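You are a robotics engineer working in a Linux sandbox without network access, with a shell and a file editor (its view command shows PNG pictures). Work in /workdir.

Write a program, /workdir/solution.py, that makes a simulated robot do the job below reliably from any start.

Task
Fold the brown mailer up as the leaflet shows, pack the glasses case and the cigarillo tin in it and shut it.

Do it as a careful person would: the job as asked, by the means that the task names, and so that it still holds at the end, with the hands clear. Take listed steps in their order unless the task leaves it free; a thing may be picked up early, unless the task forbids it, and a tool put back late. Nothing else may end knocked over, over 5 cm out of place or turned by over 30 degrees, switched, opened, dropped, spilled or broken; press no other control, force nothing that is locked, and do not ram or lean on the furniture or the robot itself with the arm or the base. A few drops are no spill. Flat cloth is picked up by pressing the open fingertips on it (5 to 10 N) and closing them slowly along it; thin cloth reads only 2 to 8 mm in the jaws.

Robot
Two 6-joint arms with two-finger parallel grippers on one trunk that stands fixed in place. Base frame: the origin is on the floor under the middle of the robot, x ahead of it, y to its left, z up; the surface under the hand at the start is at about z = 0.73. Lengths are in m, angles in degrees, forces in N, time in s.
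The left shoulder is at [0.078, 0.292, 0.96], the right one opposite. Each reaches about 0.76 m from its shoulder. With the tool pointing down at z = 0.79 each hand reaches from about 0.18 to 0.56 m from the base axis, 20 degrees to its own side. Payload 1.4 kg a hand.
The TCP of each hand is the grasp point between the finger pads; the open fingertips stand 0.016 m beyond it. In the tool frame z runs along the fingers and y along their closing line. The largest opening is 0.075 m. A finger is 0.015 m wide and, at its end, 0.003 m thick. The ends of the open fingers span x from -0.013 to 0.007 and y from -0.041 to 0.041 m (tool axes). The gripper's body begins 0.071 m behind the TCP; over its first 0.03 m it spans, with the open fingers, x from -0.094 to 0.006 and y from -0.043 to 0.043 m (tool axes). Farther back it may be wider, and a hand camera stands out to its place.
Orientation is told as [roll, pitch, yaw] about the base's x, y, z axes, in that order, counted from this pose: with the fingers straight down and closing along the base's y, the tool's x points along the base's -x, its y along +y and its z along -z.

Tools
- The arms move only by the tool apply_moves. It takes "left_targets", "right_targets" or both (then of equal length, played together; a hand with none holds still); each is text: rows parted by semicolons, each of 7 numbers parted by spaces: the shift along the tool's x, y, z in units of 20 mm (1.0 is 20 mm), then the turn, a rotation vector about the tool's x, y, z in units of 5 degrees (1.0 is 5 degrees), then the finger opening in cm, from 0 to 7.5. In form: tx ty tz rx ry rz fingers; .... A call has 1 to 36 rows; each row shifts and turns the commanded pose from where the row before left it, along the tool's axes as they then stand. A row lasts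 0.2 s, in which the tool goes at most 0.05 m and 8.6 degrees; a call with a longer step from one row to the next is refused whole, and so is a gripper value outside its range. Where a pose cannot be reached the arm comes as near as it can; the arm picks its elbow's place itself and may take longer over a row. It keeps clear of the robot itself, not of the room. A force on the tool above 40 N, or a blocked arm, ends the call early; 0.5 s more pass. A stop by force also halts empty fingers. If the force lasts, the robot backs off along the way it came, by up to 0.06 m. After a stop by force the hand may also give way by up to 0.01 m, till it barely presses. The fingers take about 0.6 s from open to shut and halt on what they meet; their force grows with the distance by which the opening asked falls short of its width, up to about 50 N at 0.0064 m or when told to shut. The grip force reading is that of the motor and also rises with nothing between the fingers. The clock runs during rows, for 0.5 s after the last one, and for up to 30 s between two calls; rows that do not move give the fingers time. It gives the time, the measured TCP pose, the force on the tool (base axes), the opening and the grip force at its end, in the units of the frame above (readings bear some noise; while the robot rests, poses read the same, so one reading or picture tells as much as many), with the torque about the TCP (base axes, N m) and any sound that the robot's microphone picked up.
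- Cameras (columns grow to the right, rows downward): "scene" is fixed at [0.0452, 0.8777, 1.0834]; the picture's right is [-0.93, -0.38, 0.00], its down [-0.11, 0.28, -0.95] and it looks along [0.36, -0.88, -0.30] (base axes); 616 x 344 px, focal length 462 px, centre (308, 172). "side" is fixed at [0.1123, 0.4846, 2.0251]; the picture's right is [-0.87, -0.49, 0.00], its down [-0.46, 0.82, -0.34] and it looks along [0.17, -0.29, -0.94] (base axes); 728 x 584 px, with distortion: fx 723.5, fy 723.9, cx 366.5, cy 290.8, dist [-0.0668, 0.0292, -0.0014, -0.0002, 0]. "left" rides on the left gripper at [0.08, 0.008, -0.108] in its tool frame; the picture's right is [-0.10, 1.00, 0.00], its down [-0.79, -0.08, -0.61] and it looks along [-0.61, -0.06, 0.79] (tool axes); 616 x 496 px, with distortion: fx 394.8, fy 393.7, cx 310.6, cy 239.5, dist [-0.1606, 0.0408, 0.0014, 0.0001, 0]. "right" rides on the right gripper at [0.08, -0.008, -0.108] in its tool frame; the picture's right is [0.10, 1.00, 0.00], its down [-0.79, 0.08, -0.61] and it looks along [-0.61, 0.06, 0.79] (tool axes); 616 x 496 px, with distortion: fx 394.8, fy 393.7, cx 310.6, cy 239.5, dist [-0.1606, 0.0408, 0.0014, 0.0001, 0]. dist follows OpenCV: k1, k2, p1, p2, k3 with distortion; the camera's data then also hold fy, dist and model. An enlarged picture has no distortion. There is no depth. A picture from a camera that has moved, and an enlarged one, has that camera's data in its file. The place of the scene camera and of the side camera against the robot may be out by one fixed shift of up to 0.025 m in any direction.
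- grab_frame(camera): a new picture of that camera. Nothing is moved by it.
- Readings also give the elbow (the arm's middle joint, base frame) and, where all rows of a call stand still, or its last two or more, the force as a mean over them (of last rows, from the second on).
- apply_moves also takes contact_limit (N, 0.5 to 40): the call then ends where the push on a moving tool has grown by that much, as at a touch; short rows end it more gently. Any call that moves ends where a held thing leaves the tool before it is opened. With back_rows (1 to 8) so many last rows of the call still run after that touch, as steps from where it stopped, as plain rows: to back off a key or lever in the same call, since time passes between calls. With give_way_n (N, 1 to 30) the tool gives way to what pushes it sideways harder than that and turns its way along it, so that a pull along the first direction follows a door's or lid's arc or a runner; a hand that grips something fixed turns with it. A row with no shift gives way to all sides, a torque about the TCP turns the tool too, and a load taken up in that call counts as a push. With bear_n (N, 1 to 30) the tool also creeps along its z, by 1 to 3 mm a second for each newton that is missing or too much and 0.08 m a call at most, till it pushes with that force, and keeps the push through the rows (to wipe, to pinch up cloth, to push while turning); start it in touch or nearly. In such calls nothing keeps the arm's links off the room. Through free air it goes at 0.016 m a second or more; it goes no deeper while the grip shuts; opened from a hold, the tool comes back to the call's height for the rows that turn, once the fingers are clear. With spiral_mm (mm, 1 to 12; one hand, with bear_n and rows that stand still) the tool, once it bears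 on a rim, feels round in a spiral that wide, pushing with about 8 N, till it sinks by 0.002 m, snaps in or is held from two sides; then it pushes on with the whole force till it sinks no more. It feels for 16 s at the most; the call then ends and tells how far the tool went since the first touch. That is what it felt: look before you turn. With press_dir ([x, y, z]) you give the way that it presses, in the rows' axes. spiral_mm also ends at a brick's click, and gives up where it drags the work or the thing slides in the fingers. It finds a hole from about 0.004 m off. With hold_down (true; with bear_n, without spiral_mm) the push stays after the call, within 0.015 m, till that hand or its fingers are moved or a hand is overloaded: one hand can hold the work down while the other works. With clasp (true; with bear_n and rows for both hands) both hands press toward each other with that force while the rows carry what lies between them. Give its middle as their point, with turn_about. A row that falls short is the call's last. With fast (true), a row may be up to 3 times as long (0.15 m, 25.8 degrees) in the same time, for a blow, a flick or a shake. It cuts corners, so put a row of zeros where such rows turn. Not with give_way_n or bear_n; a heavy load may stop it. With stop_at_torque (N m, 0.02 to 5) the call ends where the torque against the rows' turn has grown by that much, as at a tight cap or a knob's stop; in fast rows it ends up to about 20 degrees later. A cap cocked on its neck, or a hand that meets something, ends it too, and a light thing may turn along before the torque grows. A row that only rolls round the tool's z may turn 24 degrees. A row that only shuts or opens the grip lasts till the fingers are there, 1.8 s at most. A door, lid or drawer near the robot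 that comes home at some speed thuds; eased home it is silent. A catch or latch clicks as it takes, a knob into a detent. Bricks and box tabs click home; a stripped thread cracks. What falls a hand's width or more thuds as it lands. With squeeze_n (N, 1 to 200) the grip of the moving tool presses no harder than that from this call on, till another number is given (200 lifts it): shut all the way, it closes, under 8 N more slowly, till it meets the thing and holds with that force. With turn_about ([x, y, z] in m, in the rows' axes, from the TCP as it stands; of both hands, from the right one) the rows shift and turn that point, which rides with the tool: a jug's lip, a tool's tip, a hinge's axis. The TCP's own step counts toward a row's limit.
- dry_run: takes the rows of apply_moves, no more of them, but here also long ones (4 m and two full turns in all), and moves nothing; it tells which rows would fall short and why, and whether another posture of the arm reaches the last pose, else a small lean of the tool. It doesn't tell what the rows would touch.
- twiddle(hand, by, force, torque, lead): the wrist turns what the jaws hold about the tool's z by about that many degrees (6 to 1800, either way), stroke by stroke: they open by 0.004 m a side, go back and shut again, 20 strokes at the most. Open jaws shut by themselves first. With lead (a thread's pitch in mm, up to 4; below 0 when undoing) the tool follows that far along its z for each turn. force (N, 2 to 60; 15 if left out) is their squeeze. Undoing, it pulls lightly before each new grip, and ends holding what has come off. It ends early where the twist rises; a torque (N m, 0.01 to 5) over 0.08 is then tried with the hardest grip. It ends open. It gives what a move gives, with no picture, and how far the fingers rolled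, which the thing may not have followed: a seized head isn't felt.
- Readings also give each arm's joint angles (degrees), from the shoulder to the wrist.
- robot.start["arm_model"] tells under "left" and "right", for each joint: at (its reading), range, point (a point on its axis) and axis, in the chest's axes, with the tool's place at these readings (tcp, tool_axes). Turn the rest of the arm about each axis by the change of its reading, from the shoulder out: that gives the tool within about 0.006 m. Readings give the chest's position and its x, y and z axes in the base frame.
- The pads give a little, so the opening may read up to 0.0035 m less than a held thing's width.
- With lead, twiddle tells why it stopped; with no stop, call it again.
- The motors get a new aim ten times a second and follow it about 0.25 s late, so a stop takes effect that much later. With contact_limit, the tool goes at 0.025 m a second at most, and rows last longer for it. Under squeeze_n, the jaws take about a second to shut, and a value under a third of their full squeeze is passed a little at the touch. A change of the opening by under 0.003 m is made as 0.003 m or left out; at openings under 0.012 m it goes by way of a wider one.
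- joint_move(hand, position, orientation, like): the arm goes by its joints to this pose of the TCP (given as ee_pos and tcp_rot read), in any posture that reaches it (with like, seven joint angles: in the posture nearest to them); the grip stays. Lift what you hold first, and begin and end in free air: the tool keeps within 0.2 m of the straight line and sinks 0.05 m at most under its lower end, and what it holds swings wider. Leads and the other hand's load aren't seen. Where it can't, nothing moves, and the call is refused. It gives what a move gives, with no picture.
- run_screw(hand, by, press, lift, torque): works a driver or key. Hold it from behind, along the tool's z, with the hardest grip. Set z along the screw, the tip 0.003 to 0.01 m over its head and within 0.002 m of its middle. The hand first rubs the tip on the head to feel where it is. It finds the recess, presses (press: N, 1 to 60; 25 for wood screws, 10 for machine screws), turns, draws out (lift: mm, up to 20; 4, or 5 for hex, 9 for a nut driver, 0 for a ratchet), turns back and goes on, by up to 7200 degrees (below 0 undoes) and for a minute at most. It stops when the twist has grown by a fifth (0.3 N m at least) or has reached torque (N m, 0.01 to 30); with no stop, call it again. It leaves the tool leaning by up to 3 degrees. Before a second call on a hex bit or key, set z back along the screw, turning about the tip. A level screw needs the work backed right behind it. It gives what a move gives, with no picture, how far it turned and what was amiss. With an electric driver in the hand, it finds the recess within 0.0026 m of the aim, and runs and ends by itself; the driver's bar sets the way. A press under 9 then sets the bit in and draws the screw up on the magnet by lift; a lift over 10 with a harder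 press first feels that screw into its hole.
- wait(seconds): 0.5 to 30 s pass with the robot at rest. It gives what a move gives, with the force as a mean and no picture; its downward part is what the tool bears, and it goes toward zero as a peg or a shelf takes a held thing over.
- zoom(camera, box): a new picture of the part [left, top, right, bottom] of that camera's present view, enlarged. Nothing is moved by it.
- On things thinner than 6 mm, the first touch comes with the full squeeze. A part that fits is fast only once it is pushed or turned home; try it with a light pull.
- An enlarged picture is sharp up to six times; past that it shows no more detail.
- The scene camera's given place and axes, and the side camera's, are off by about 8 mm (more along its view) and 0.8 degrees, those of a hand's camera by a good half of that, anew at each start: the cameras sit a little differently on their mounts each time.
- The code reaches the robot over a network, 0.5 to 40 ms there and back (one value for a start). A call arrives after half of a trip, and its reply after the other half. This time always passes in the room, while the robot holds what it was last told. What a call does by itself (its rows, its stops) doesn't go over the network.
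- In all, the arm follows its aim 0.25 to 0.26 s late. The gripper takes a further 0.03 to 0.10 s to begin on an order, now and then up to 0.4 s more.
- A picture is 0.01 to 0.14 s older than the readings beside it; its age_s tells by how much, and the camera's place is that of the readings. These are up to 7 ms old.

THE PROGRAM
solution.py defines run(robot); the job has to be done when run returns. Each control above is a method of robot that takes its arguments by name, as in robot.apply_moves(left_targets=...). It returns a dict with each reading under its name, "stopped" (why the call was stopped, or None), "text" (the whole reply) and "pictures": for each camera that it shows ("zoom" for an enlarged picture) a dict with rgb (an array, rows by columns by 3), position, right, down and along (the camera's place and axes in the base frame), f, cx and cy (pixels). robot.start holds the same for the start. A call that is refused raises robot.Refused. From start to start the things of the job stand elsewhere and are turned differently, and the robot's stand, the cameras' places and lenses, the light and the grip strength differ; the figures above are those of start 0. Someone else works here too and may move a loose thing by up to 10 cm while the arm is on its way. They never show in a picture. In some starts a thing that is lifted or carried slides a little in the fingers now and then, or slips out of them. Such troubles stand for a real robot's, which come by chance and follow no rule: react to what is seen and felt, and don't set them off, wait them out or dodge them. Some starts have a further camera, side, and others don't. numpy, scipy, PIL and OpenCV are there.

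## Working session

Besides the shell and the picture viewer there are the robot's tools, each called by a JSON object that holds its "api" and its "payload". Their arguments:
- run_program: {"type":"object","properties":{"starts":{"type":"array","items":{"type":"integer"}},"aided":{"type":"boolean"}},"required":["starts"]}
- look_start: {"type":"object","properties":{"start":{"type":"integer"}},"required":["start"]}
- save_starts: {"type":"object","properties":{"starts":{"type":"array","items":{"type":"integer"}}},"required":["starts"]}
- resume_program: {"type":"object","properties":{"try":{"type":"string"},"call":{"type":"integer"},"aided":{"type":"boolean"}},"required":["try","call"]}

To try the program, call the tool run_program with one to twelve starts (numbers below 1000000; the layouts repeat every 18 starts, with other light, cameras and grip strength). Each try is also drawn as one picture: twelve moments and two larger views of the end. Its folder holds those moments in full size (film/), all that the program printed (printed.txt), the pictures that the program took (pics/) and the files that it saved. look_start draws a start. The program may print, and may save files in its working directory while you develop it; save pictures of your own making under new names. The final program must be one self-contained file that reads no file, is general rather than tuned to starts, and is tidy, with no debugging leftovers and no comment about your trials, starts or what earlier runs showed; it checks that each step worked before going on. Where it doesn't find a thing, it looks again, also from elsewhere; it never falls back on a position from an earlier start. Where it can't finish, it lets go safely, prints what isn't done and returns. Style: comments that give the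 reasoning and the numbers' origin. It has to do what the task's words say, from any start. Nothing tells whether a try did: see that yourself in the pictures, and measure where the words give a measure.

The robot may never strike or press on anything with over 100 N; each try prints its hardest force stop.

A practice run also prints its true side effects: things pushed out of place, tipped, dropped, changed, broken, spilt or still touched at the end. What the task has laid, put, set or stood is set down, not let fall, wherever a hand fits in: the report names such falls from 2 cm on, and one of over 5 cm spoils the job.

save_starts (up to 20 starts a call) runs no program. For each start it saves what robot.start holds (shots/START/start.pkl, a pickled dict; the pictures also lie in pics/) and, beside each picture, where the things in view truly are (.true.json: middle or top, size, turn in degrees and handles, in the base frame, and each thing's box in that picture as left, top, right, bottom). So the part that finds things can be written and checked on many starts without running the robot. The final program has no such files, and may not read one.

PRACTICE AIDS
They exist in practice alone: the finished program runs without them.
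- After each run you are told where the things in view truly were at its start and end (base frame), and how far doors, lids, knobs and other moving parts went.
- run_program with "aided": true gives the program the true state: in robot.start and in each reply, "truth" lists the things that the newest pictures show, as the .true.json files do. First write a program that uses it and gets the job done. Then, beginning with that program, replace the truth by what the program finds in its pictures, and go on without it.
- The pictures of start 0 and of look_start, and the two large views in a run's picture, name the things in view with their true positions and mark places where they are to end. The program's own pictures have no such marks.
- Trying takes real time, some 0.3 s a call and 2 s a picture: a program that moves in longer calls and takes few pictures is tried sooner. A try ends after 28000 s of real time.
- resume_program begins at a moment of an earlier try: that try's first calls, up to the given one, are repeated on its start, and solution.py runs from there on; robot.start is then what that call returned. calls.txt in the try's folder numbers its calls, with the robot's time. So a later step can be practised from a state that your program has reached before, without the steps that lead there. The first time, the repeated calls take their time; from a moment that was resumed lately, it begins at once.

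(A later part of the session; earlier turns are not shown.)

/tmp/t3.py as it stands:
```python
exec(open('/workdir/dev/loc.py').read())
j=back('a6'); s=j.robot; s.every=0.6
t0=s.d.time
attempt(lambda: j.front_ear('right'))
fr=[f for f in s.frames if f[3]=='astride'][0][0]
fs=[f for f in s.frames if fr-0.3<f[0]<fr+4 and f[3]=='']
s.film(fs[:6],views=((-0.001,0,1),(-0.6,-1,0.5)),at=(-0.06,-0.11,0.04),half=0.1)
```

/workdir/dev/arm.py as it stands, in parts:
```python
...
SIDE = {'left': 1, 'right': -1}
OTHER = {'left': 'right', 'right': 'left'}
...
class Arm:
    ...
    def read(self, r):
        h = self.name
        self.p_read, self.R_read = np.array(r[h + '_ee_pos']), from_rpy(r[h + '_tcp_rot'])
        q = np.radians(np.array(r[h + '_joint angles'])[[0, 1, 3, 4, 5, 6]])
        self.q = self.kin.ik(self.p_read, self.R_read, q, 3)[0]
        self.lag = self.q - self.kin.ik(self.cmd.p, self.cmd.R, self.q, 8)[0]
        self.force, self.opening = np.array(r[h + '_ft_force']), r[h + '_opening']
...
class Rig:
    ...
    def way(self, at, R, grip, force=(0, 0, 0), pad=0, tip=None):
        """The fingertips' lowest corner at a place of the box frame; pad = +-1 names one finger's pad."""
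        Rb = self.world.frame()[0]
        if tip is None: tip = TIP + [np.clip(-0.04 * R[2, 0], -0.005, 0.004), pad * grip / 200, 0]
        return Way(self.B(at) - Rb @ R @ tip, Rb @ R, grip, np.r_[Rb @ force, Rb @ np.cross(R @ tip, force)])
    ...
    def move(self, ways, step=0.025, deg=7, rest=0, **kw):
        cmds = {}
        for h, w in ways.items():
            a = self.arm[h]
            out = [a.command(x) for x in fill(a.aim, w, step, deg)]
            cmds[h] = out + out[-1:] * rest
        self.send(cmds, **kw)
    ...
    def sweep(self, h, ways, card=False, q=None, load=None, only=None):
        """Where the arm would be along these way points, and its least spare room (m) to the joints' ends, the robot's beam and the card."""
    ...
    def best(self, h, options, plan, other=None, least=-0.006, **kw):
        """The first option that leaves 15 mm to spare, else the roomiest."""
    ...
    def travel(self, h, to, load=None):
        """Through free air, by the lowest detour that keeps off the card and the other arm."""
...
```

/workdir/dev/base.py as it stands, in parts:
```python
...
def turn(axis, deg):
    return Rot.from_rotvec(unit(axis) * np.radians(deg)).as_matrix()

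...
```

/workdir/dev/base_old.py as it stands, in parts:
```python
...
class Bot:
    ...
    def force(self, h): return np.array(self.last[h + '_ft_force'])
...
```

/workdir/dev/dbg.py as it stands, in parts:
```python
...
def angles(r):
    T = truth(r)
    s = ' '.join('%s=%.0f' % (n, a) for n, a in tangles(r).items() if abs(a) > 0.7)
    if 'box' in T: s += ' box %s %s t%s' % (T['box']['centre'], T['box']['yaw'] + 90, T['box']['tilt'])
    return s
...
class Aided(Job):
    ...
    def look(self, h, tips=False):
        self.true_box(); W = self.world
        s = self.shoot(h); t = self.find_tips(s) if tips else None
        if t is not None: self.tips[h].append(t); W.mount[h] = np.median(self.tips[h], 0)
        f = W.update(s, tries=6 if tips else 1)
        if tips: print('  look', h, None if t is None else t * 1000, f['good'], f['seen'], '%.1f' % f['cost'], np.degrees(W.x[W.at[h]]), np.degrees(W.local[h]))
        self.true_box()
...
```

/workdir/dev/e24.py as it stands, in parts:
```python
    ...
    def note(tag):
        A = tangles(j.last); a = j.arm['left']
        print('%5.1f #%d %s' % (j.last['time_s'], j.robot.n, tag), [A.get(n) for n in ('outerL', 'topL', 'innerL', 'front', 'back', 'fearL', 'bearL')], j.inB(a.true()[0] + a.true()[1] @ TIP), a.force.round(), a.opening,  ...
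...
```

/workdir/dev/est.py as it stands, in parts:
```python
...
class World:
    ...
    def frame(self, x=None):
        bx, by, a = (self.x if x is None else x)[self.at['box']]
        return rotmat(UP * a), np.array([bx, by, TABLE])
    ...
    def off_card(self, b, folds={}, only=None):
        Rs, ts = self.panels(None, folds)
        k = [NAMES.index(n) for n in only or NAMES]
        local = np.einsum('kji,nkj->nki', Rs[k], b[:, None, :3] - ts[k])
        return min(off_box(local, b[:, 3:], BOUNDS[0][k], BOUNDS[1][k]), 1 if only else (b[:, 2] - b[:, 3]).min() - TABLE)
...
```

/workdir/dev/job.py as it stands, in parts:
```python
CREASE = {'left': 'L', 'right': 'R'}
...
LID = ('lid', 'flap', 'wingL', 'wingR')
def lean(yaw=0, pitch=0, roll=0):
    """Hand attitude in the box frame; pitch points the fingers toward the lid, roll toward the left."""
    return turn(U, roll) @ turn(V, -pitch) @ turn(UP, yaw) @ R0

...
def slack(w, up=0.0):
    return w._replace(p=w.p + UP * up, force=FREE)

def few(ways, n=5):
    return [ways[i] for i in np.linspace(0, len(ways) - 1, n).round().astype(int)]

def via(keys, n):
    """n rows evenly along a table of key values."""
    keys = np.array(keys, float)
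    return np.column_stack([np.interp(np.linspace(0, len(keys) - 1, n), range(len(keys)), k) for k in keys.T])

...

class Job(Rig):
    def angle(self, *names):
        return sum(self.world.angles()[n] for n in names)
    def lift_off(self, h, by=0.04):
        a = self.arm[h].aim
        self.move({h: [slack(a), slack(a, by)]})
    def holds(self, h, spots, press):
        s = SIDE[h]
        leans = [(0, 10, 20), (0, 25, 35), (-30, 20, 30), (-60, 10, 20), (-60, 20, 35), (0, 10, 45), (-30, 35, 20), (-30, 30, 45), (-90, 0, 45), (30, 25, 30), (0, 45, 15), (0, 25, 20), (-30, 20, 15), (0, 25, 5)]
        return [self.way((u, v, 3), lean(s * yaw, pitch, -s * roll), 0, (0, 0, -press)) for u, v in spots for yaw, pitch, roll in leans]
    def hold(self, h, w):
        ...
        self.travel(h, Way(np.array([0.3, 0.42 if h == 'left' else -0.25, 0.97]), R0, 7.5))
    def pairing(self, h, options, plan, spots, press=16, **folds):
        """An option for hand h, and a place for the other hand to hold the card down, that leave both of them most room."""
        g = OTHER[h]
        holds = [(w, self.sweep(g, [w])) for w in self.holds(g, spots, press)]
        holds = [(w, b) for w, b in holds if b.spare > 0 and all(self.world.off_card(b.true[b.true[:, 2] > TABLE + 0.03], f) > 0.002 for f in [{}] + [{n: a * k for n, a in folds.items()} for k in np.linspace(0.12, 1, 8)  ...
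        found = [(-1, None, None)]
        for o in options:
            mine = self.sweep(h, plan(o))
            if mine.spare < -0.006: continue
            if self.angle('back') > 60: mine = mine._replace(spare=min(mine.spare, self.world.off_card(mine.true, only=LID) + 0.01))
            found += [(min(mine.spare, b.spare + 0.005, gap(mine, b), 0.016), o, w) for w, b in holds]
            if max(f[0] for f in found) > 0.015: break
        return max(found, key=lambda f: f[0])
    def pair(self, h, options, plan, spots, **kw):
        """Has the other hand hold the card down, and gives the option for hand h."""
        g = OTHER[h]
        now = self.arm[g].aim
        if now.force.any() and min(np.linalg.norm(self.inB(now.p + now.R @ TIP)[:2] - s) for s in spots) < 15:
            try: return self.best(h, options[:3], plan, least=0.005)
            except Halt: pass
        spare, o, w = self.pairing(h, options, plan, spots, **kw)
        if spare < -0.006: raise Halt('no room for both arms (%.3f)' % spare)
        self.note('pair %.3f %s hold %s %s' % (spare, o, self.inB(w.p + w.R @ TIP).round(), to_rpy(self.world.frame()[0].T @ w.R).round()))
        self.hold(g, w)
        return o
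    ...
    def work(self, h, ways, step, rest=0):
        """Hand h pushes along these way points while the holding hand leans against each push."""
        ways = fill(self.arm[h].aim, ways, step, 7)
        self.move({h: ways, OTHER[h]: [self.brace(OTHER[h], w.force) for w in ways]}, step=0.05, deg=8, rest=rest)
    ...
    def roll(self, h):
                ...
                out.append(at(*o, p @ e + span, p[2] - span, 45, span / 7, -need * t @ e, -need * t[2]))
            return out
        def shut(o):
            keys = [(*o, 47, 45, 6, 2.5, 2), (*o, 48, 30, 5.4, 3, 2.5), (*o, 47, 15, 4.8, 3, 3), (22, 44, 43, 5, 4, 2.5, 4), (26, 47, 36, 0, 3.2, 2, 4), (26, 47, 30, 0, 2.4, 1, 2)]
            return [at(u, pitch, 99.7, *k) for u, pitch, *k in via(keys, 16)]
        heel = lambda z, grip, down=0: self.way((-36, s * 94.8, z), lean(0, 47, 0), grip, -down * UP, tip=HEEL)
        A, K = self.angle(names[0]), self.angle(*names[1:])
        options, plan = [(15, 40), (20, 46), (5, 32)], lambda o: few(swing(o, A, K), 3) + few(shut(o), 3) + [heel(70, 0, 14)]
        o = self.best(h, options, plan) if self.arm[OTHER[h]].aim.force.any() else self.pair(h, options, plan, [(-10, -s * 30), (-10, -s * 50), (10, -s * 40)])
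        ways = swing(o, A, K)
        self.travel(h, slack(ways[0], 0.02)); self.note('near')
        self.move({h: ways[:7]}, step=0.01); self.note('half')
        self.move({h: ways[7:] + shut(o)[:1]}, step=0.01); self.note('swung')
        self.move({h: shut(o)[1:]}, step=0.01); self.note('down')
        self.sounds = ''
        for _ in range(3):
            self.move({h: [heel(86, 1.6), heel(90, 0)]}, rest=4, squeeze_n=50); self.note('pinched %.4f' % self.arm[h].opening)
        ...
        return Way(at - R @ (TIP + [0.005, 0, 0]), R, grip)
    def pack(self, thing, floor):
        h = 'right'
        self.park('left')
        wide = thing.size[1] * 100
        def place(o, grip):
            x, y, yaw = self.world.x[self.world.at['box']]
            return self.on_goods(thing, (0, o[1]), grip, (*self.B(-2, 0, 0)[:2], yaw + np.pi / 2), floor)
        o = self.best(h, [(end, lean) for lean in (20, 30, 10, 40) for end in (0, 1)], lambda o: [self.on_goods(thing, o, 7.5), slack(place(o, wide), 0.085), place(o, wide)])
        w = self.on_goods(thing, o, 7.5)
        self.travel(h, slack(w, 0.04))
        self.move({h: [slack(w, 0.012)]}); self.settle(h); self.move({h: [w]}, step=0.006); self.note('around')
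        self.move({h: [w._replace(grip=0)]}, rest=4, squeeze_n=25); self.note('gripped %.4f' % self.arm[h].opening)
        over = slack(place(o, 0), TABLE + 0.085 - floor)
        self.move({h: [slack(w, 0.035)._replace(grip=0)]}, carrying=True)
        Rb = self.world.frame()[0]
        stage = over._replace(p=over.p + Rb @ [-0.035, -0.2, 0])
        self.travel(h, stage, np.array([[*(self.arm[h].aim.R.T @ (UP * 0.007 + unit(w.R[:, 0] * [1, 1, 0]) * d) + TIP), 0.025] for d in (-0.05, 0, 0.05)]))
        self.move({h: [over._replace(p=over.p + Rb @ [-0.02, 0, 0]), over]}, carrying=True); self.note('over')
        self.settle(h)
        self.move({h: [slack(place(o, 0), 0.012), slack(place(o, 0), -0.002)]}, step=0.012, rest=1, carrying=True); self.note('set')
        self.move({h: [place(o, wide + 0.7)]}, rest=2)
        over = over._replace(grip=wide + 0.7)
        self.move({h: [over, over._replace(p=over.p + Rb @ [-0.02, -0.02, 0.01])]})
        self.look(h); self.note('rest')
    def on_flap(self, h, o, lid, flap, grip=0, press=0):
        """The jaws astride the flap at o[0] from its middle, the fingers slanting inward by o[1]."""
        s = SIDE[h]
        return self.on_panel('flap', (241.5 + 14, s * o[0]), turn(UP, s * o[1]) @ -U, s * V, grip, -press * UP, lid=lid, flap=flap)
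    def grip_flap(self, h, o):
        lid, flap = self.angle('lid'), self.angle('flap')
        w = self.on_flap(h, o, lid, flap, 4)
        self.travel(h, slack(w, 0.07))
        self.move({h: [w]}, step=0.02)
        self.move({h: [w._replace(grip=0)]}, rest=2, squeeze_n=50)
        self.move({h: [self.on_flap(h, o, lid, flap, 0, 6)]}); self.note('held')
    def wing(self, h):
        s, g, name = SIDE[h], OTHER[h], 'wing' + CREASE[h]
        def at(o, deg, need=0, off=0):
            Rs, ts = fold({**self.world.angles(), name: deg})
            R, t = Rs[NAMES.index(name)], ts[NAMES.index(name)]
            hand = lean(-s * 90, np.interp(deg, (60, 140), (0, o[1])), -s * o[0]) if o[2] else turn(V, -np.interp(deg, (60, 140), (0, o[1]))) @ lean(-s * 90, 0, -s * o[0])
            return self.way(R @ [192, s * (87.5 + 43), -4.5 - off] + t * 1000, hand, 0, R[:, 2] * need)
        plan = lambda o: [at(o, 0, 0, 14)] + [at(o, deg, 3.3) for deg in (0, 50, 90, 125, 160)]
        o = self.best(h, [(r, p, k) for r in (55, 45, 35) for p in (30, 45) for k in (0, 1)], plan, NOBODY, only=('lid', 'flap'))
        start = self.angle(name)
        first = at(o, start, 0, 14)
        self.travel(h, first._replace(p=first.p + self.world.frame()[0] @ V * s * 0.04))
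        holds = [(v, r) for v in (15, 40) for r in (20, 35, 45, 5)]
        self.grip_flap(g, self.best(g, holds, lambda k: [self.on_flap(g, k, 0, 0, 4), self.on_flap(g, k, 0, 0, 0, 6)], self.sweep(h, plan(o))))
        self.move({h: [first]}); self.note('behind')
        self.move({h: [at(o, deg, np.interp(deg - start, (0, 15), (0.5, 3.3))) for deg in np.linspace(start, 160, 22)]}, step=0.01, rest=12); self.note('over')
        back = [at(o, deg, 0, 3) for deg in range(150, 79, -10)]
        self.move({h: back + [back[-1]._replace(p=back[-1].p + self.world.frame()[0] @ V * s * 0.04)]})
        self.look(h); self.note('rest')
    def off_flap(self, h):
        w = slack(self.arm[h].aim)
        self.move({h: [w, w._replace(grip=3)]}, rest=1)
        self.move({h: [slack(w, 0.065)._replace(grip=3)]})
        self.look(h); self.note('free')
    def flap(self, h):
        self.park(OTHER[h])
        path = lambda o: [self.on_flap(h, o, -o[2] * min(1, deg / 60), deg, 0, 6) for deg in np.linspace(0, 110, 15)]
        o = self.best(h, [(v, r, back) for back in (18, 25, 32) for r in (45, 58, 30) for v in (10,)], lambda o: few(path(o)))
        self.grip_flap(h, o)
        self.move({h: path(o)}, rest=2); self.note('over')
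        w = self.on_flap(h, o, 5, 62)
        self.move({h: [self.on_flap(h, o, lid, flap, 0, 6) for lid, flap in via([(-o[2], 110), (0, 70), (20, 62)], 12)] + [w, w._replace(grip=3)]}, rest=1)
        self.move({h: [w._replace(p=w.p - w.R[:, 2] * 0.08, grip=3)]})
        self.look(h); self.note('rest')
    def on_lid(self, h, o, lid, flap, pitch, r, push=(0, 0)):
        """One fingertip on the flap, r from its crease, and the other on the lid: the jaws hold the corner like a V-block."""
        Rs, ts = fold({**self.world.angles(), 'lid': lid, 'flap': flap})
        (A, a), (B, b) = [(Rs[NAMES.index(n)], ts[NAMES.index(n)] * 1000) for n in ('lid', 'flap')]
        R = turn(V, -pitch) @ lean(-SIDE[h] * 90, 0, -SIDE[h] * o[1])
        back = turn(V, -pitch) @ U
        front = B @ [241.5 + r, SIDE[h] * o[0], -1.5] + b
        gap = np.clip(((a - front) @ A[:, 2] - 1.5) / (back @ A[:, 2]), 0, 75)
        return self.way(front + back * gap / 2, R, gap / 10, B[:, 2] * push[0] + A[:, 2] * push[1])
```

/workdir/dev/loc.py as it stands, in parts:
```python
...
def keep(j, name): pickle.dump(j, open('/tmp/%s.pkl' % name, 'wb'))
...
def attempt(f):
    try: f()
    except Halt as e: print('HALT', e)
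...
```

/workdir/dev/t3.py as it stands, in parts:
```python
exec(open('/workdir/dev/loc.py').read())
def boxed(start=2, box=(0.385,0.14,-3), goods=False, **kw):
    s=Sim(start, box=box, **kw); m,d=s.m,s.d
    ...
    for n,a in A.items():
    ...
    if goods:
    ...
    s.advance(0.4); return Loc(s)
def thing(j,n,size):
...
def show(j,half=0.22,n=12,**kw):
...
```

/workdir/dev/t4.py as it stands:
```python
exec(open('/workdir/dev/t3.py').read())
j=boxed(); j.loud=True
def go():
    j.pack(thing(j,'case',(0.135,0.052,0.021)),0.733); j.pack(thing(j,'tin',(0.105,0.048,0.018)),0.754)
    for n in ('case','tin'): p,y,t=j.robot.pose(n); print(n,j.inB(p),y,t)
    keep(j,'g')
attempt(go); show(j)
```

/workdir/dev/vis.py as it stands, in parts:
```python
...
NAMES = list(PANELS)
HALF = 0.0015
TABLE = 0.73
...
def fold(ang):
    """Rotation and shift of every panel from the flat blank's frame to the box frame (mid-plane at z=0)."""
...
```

```bash
cd /workdir/dev && python3 - <<'E'
s=open('job.py').read()
s=s.replace("return [self.way((u, v, 3), lean(","return [self.way((u, v, 3 + self.packed * 1000), lean(")
s=s.replace("class Job(Rig):\n","class Job(Rig):\n    packed = 0.0\n")
s=s.replace("def pack(self, thing, floor):\n        h = 'right'\n","def pack(self, thing):\n        h, floor = 'right', TABLE + 2 * HALF + self.packed\n")
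s=s.replace("""over.p + Rb @ [-0.02, -0.02, 0.01])]})
""","""over.p + Rb @ [-0.02, -0.02, 0.01])]})
        self.packed += thing.size[2]
""")
s=s.replace("""            mine = self.sweep(h, plan(o))
""","""            mine = self.sweep(h, plan(o), only=only)
""").replace("def pairing(self, h, options, plan, spots, press=16, **folds):","def pairing(self, h, options, plan, spots, press=16, only=None, **folds):")
s=s.replace("""            if self.angle('back') > 60: mine = mine._replace(spare=min(mine.spare, self.world.off_card(mine.true, only=LID) + 0.01))
""","")
s=s.replace("try: return self.best(h, options[:3], plan, least=0.005)","try: return self.best(h, options[:3], plan, least=0.005, only=kw.get('only'))")
s=s.replace("""o = self.best(h, options, plan) if self.arm[OTHER[h]].aim.force.any() else self.pair(h, options, plan, [(-10, -s * 30), (-10, -s * 50), (10, -s * 40)])""","""o = self.best(h, options, plan, only=LID) if self.arm[OTHER[h]].aim.force.any() else self.pair(h, options, plan, [(-10, -s * 30), (-10, -s * 50), (10, -s * 40)], only=LID)""")
a=s.index("    def grip_flap(self, h, o):"); b=s.index("    def on_lid(")
s=s[:a]+'''    def wing(self, h):
        s, name = SIDE[h], 'wing' + CREASE[h]
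        def at(o, deg, need=0, off=0):
            Rs, ts = fold({**self.world.angles(), name: deg, 'lid': self.angle('lid') + 3.3 * need * np.cos(np.radians(deg))})
            R, t = Rs[NAMES.index(name)], ts[NAMES.index(name)]
            hand = turn(V, -np.interp(deg, (60, 140), (0, o[1]))) @ lean(-s * 90, 0, -s * o[0])
            return self.way(R @ [183, s * (87.5 + 44), -4.5 - off] + t * 1000, hand, 0, R[:, 2] * need)
        plan = lambda o: [at(o, 0, 0, 14)] + [at(o, deg, 3.2) for deg in (0, 50, 90, 125, 160)]
        o = self.pair(h, [(r, p) for r in (55, 45, 35) for p in (30, 45)], plan, [(-8, -s * 15), (-8, -s * 30)], only=('flap',), **{name: 160})
        start = self.angle(name)
        first = at(o, start, 0, 14)
        aside = lambda w: w._replace(p=w.p + self.world.frame()[0] @ V * s * 0.04)
        self.travel(h, aside(first))
        self.move({h: [first]}); self.note('behind')
        self.work(h, [at(o, deg, np.interp(deg - start, (0, 15), (0.5, 3.2))) for deg in np.linspace(start, 165, 22)], 0.01, rest=12); self.note('over')
        back = [at(o, deg, 0, 3) for deg in range(150, 79, -10)]
        self.work(h, back + [aside(back[-1])], 0.025)
        self.look(h); self.note('rest')
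    def flap(self, h):
        s = SIDE[h]
        path = lambda o: [self.on_flap(h, o, -o[2] * min(1, deg / 60), deg) for deg in np.linspace(0, 112, 15)]
        o = self.pair(h, [(-10, r, back) for back in (18, 25, 32) for r in (45, 58, 30)], lambda o: few(path(o)), [(-8, -s * 15), (-8, -s * 30)])
        w = self.on_flap(h, o, self.angle('lid'), self.angle('flap'), 4)
        self.travel(h, slack(w, 0.07))
        self.move({h: [w]}, step=0.02)
        self.move({h: [w._replace(grip=0)]}, rest=2, squeeze_n=50); self.note('gripped')
        self.move({h: path(o)}, rest=2); self.note('over')
        w = self.on_flap(h, o, 5, 62)
        self.move({h: [self.on_flap(h, o, lid, flap) for lid, flap in via([(-o[2], 110), (0, 70), (20, 62)], 12)] + [w, w._replace(grip=3)]}, rest=1)
        self.move({h: [w._replace(p=w.p - w.R[:, 2] * 0.08, grip=3)]})
        self.look(h); self.note('rest')
'''+s[b:]
open('job.py','w').write(s)
E
sed -i "s/,0.733); j.pack/); j.pack/; s/,0.754)/)/" t4.py; python3 t4.py | tail -2
cat > t5.py <<'E'
exec(open('/workdir/dev/t3.py').read())
j=back('g'); j.loud=True
def go():
    j.wing('left'); j.wing('right'); keep(j,'w'); j.flap('right'); keep(j,'f')
attempt(go); show(j)
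E
python3 t5.py | cut -c1-420
```

```text
case [-3.  -2.7 13.6] -93.01974286433257 0.082832837108406
tin [-1.3 -0.8 33.1] -92.8515907217839 0.11038490900236626
 38.6 pair 0.016 (45, 30) hold [ -4. -16.  43.] [ 38. -20. -15.] |  | box 383 141 -2.7 t0 | 
 49.4 behind | topR=92 innerR=88 | box 385 132 -2.5 t0 | case/tin:28.3 Rfm0/tin:89.1 fearL/outerL:0.1 case/Rfm0:23.7 bearL/outerL:0.1 bearR/outerR:0.6 Rfm3/topR:17.3 fearR/outerR:0.4 fearR/innerR:5.1 bearR/innerR:5.4 back/case:10.9
 57.1 over | front=83 back=91 lid=8 topL=86 innerL=93 topR=86 innerR=93 | box 398 106 -1.3 t0 | fearR/innerR:3.1 bearR/outerR:0.3 bearR/innerR:18.0 Rfm0/tin:127.0 fearR/outerR:0.3 Rfm3/topR:12.1 case/tin:17.3 back/case:15.6 Lfm1/wingL:1.1 back/topL:76.9 back/topR:96.7 Lfm0/wingL:3.0 back/innerR:45.8 front/Rfm3:25.4 Lfm0/lid:1.8 fearL/outerL:0.6 fearL/topL:18.6 fearR/topR:18.6 Lfm1/lid:8.4 flap/Lfm2:10.2 flap/Lfm1:5.0
 59.8 rest |  | box 383 123 13.1 t0 | front/tin:10.0 fearL/topL:23.2 fearR/topR:23.2 Rfm0/tin:103.4 back/topL:4.4 back/topR:4.4 flap/Lfp2:7.3 case/tin:8.6 fearL/innerL:0.9 Lfm1/lid:6.6 bearL/innerL:1.2 bearR/outerR:0.1 bearR/innerR:1.5 Lfm1/wingL:2.5 front/Rfm3:31.8 back/innerL:1.1 back/innerR:1.1 fearR/innerR:0.5 Lfm0/wingL:2.2 fearL/outerL:0.5 fearR/outerR:0.5 back/case:7.5 bearL/outerL:0.4
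 59.8 pair 0.016 (55, 45) hold [-6. 13. 45.] [ -3. -40. -52.] |  | box 383 123 13.1 t0 | 
 76.4 behind | back=89 topL=90 innerL=90 topR=89 innerR=91 | box 378 125 13.7 t4 | fearL/topL:7.3 fearR/topR:6.0 fearR/innerR:0.2 back/case:6.4 Rfm0/tin:45.4 fearL/innerL:0.2 Lfm0/wingL:0.2 case/tin:6.4 back/topL:0.3 back/topR:0.3 front/Lfm2:7.1 fearL/outerL:1.9 Lfp0/tin:9.7 Lfm0/tin:9.5 fearR/outerR:0.1 innerL/Lfp3:6.3 bearL/innerL:1.1 bearL/outerL:0.1
 84.1 over | topL=87 innerL=93 topR=87 innerR=93 wingR=10 | box 371 138 15.9 t1 | front/Lfm2:8.6 fearL/outerL:0.4 fearL/topL:6.8 fearL/innerL:0.8 fearR/topR:7.0 bearL/outerL:0.1 bearL/innerL:2.8 innerL/Lfp3:3.8 flap/L31:2.8 Rfp0/wingR:3.8 back/topL:1.1 back/topR:1.5 front/Lfm3:16.3 back/case:0.8 case/tin:0.2 Rfp2/wingR:6.6 Rfp1/wingR:4.6 lid/Rfp1:8.4 bearR/outerR:0.1 Lfm0/tin:1.2
 86.8 rest | wingR=0 | box 363 131 9.8 t1 | front/Lfm2:3.0 front/Lfm3:19.7 fearL/topL:7.0 fearL/innerL:0.5 fearR/topR:7.1 lid/Rfp1:4.8 flap/L31:4.3 Rfp2/wingR:5.1 Lfm0/tin:0.3 back/topL:0.7 back/topR:0.7 Rfp1/wingR:4.5 lid/Rfp0:6.6 Rfp0/wingR:5.6 case/tin:0.4 back/case:0.7 fearR/innerR:0.5
 86.8 pair 0.013 (-10, 58, 25) hold [-6. 17. 42.] [-38.  -4.  38.] |  | box 363 131 9.8 t1 | 
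100.4 gripped | topL=90 innerL=89 topR=89 innerR=91 | box 369 137 11.7 t0 | front/Lfm3:9.5 fearL/topL:6.7 fearL/innerL:0.4 fearR/topR:5.6 fearR/innerR:0.2 Lfm0/tin:0.8 back/case:0.5 case/tin:0.3 L50/lid:0.6 flap/L50:0.1 front/Lfp2:12.4 fearR/outerR:0.1 bearL/innerL:6.2 Lfp2/topL:7.2 front/Lfp3:26.6 fearL/outerL:0.1 bearL/outerL:0.4 flap/R50:0.8 flap/Rfp0:15.7 flap/Rfp1:11.2 flap/Rfp2:11.3 flap/Rfp3:23.8 flap/Rfm0:20.
105.7 over | back=83 lid=-6 flap=101 topL=87 innerL=92 topR=86 innerR=94 | box 372 139 12.8 t0 | front/Lfp3:24.6 fearL/topL:8.4 fearR/topR:5.0 flap/Rfp0:15.2 flap/Rfp3:34.8 flap/Rfm3:31.9 bearL/outerL:0.4 bearL/innerL:3.2 Lfp2/topL:7.6 fearL/innerL:1.8 flap/Rfp1:11.8 flap/Rfp2:8.4 fearR/outerR:0.1 flap/Rfm1:9.1 flap/Rfm2:11.9 case/innerR:0.3 front/Lfp2:9.3 front/tin:0.3 flap/Rfm0:12.0 bearL/topL:7.8 bearR/topR:4.7 be
110.9 rest | back=91 lid=6 flap=59 topL=89 innerL=90 topR=88 innerR=92 | box 369 136 10.9 t0 | front/Lfp2:8.4 front/Lfp3:16.8 fearL/topL:7.6 fearR/topR:6.0 flap/Rfp0:12.1 flap/Rfp1:10.6 flap/Rfp2:7.0 flap/Rfp3:6.4 flap/Rfm0:10.0 flap/Rfm1:11.3 flap/Rfm2:10.0 flap/Rfm3:9.9 bearL/topL:5.6 bearR/topR:4.7 Lfp2/topL:6.7 case/innerR:0.1 fearL/innerL:1.6 bearL/innerL:3.9 fearR/innerR:0.2 bearR/outerR:0.1 fearL/outerL:0.7 be
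```

```bash
cd /workdir; ls dev; wc -l dev/*.py
```

```text
an1.py
an2.py
apex.py
arm.py
arm_old.py
base.py
base_old.py
body.py
dbg.py
dbg_old.py
e1.py
e10.py
e11.py
e12.py
e13.py
e14.py
e15.py
e16.py
e17.py
e18.py
e19.py
e2.py
e20.py
e21.py
e22.py
e23.py
e24.py
e3.py
e4.py
e5.py
e6.py
e7.py
e8.py
e9.py
est.py
fitclear.py
job.py
loc.py
map.py
mk.sh
pnp.py
rect.py
rect2.py
sheet.py
sim.py
steps.py
t2.py
t3.py
t4.py
t5.py
vis.py
    36 dev/an1.py
    16 dev/an2.py
    28 dev/apex.py
   205 dev/arm.py
   142 dev/arm_old.py
    68 dev/base.py
   119 dev/base_old.py
    23 dev/body.py
   103 dev/dbg.py
    85 dev/dbg_old.py
    26 dev/e1.py
    38 dev/e10.py
    40 dev/e11.py
    38 dev/e12.py
    25 dev/e13.py
    18 dev/e14.py
     9 dev/e15.py
    15 dev/e16.py
    21 dev/e17.py
    26 dev/e18.py
    22 dev/e19.py
     8 dev/e2.py
    26 dev/e20.py
    28 dev/e21.py
     5 dev/e22.py
    14 dev/e23.py
    23 dev/e24.py
    40 dev/e3.py
    12 dev/e4.py
    30 dev/e5.py
    18 dev/e6.py
    28 dev/e7.py
    26 dev/e8.py
    25 dev/e9.py
   176 dev/est.py
    53 dev/fitclear.py
   358 dev/job.py
    54 dev/loc.py
    19 dev/map.py
    63 dev/pnp.py
    18 dev/rect.py
    11 dev/rect2.py
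    17 dev/sheet.py
   198 dev/sim.py
     2 dev/steps.py
    10 dev/t2.py
    15 dev/t3.py
     7 dev/t4.py
     5 dev/t5.py
   113 dev/vis.py
  2505 total
```

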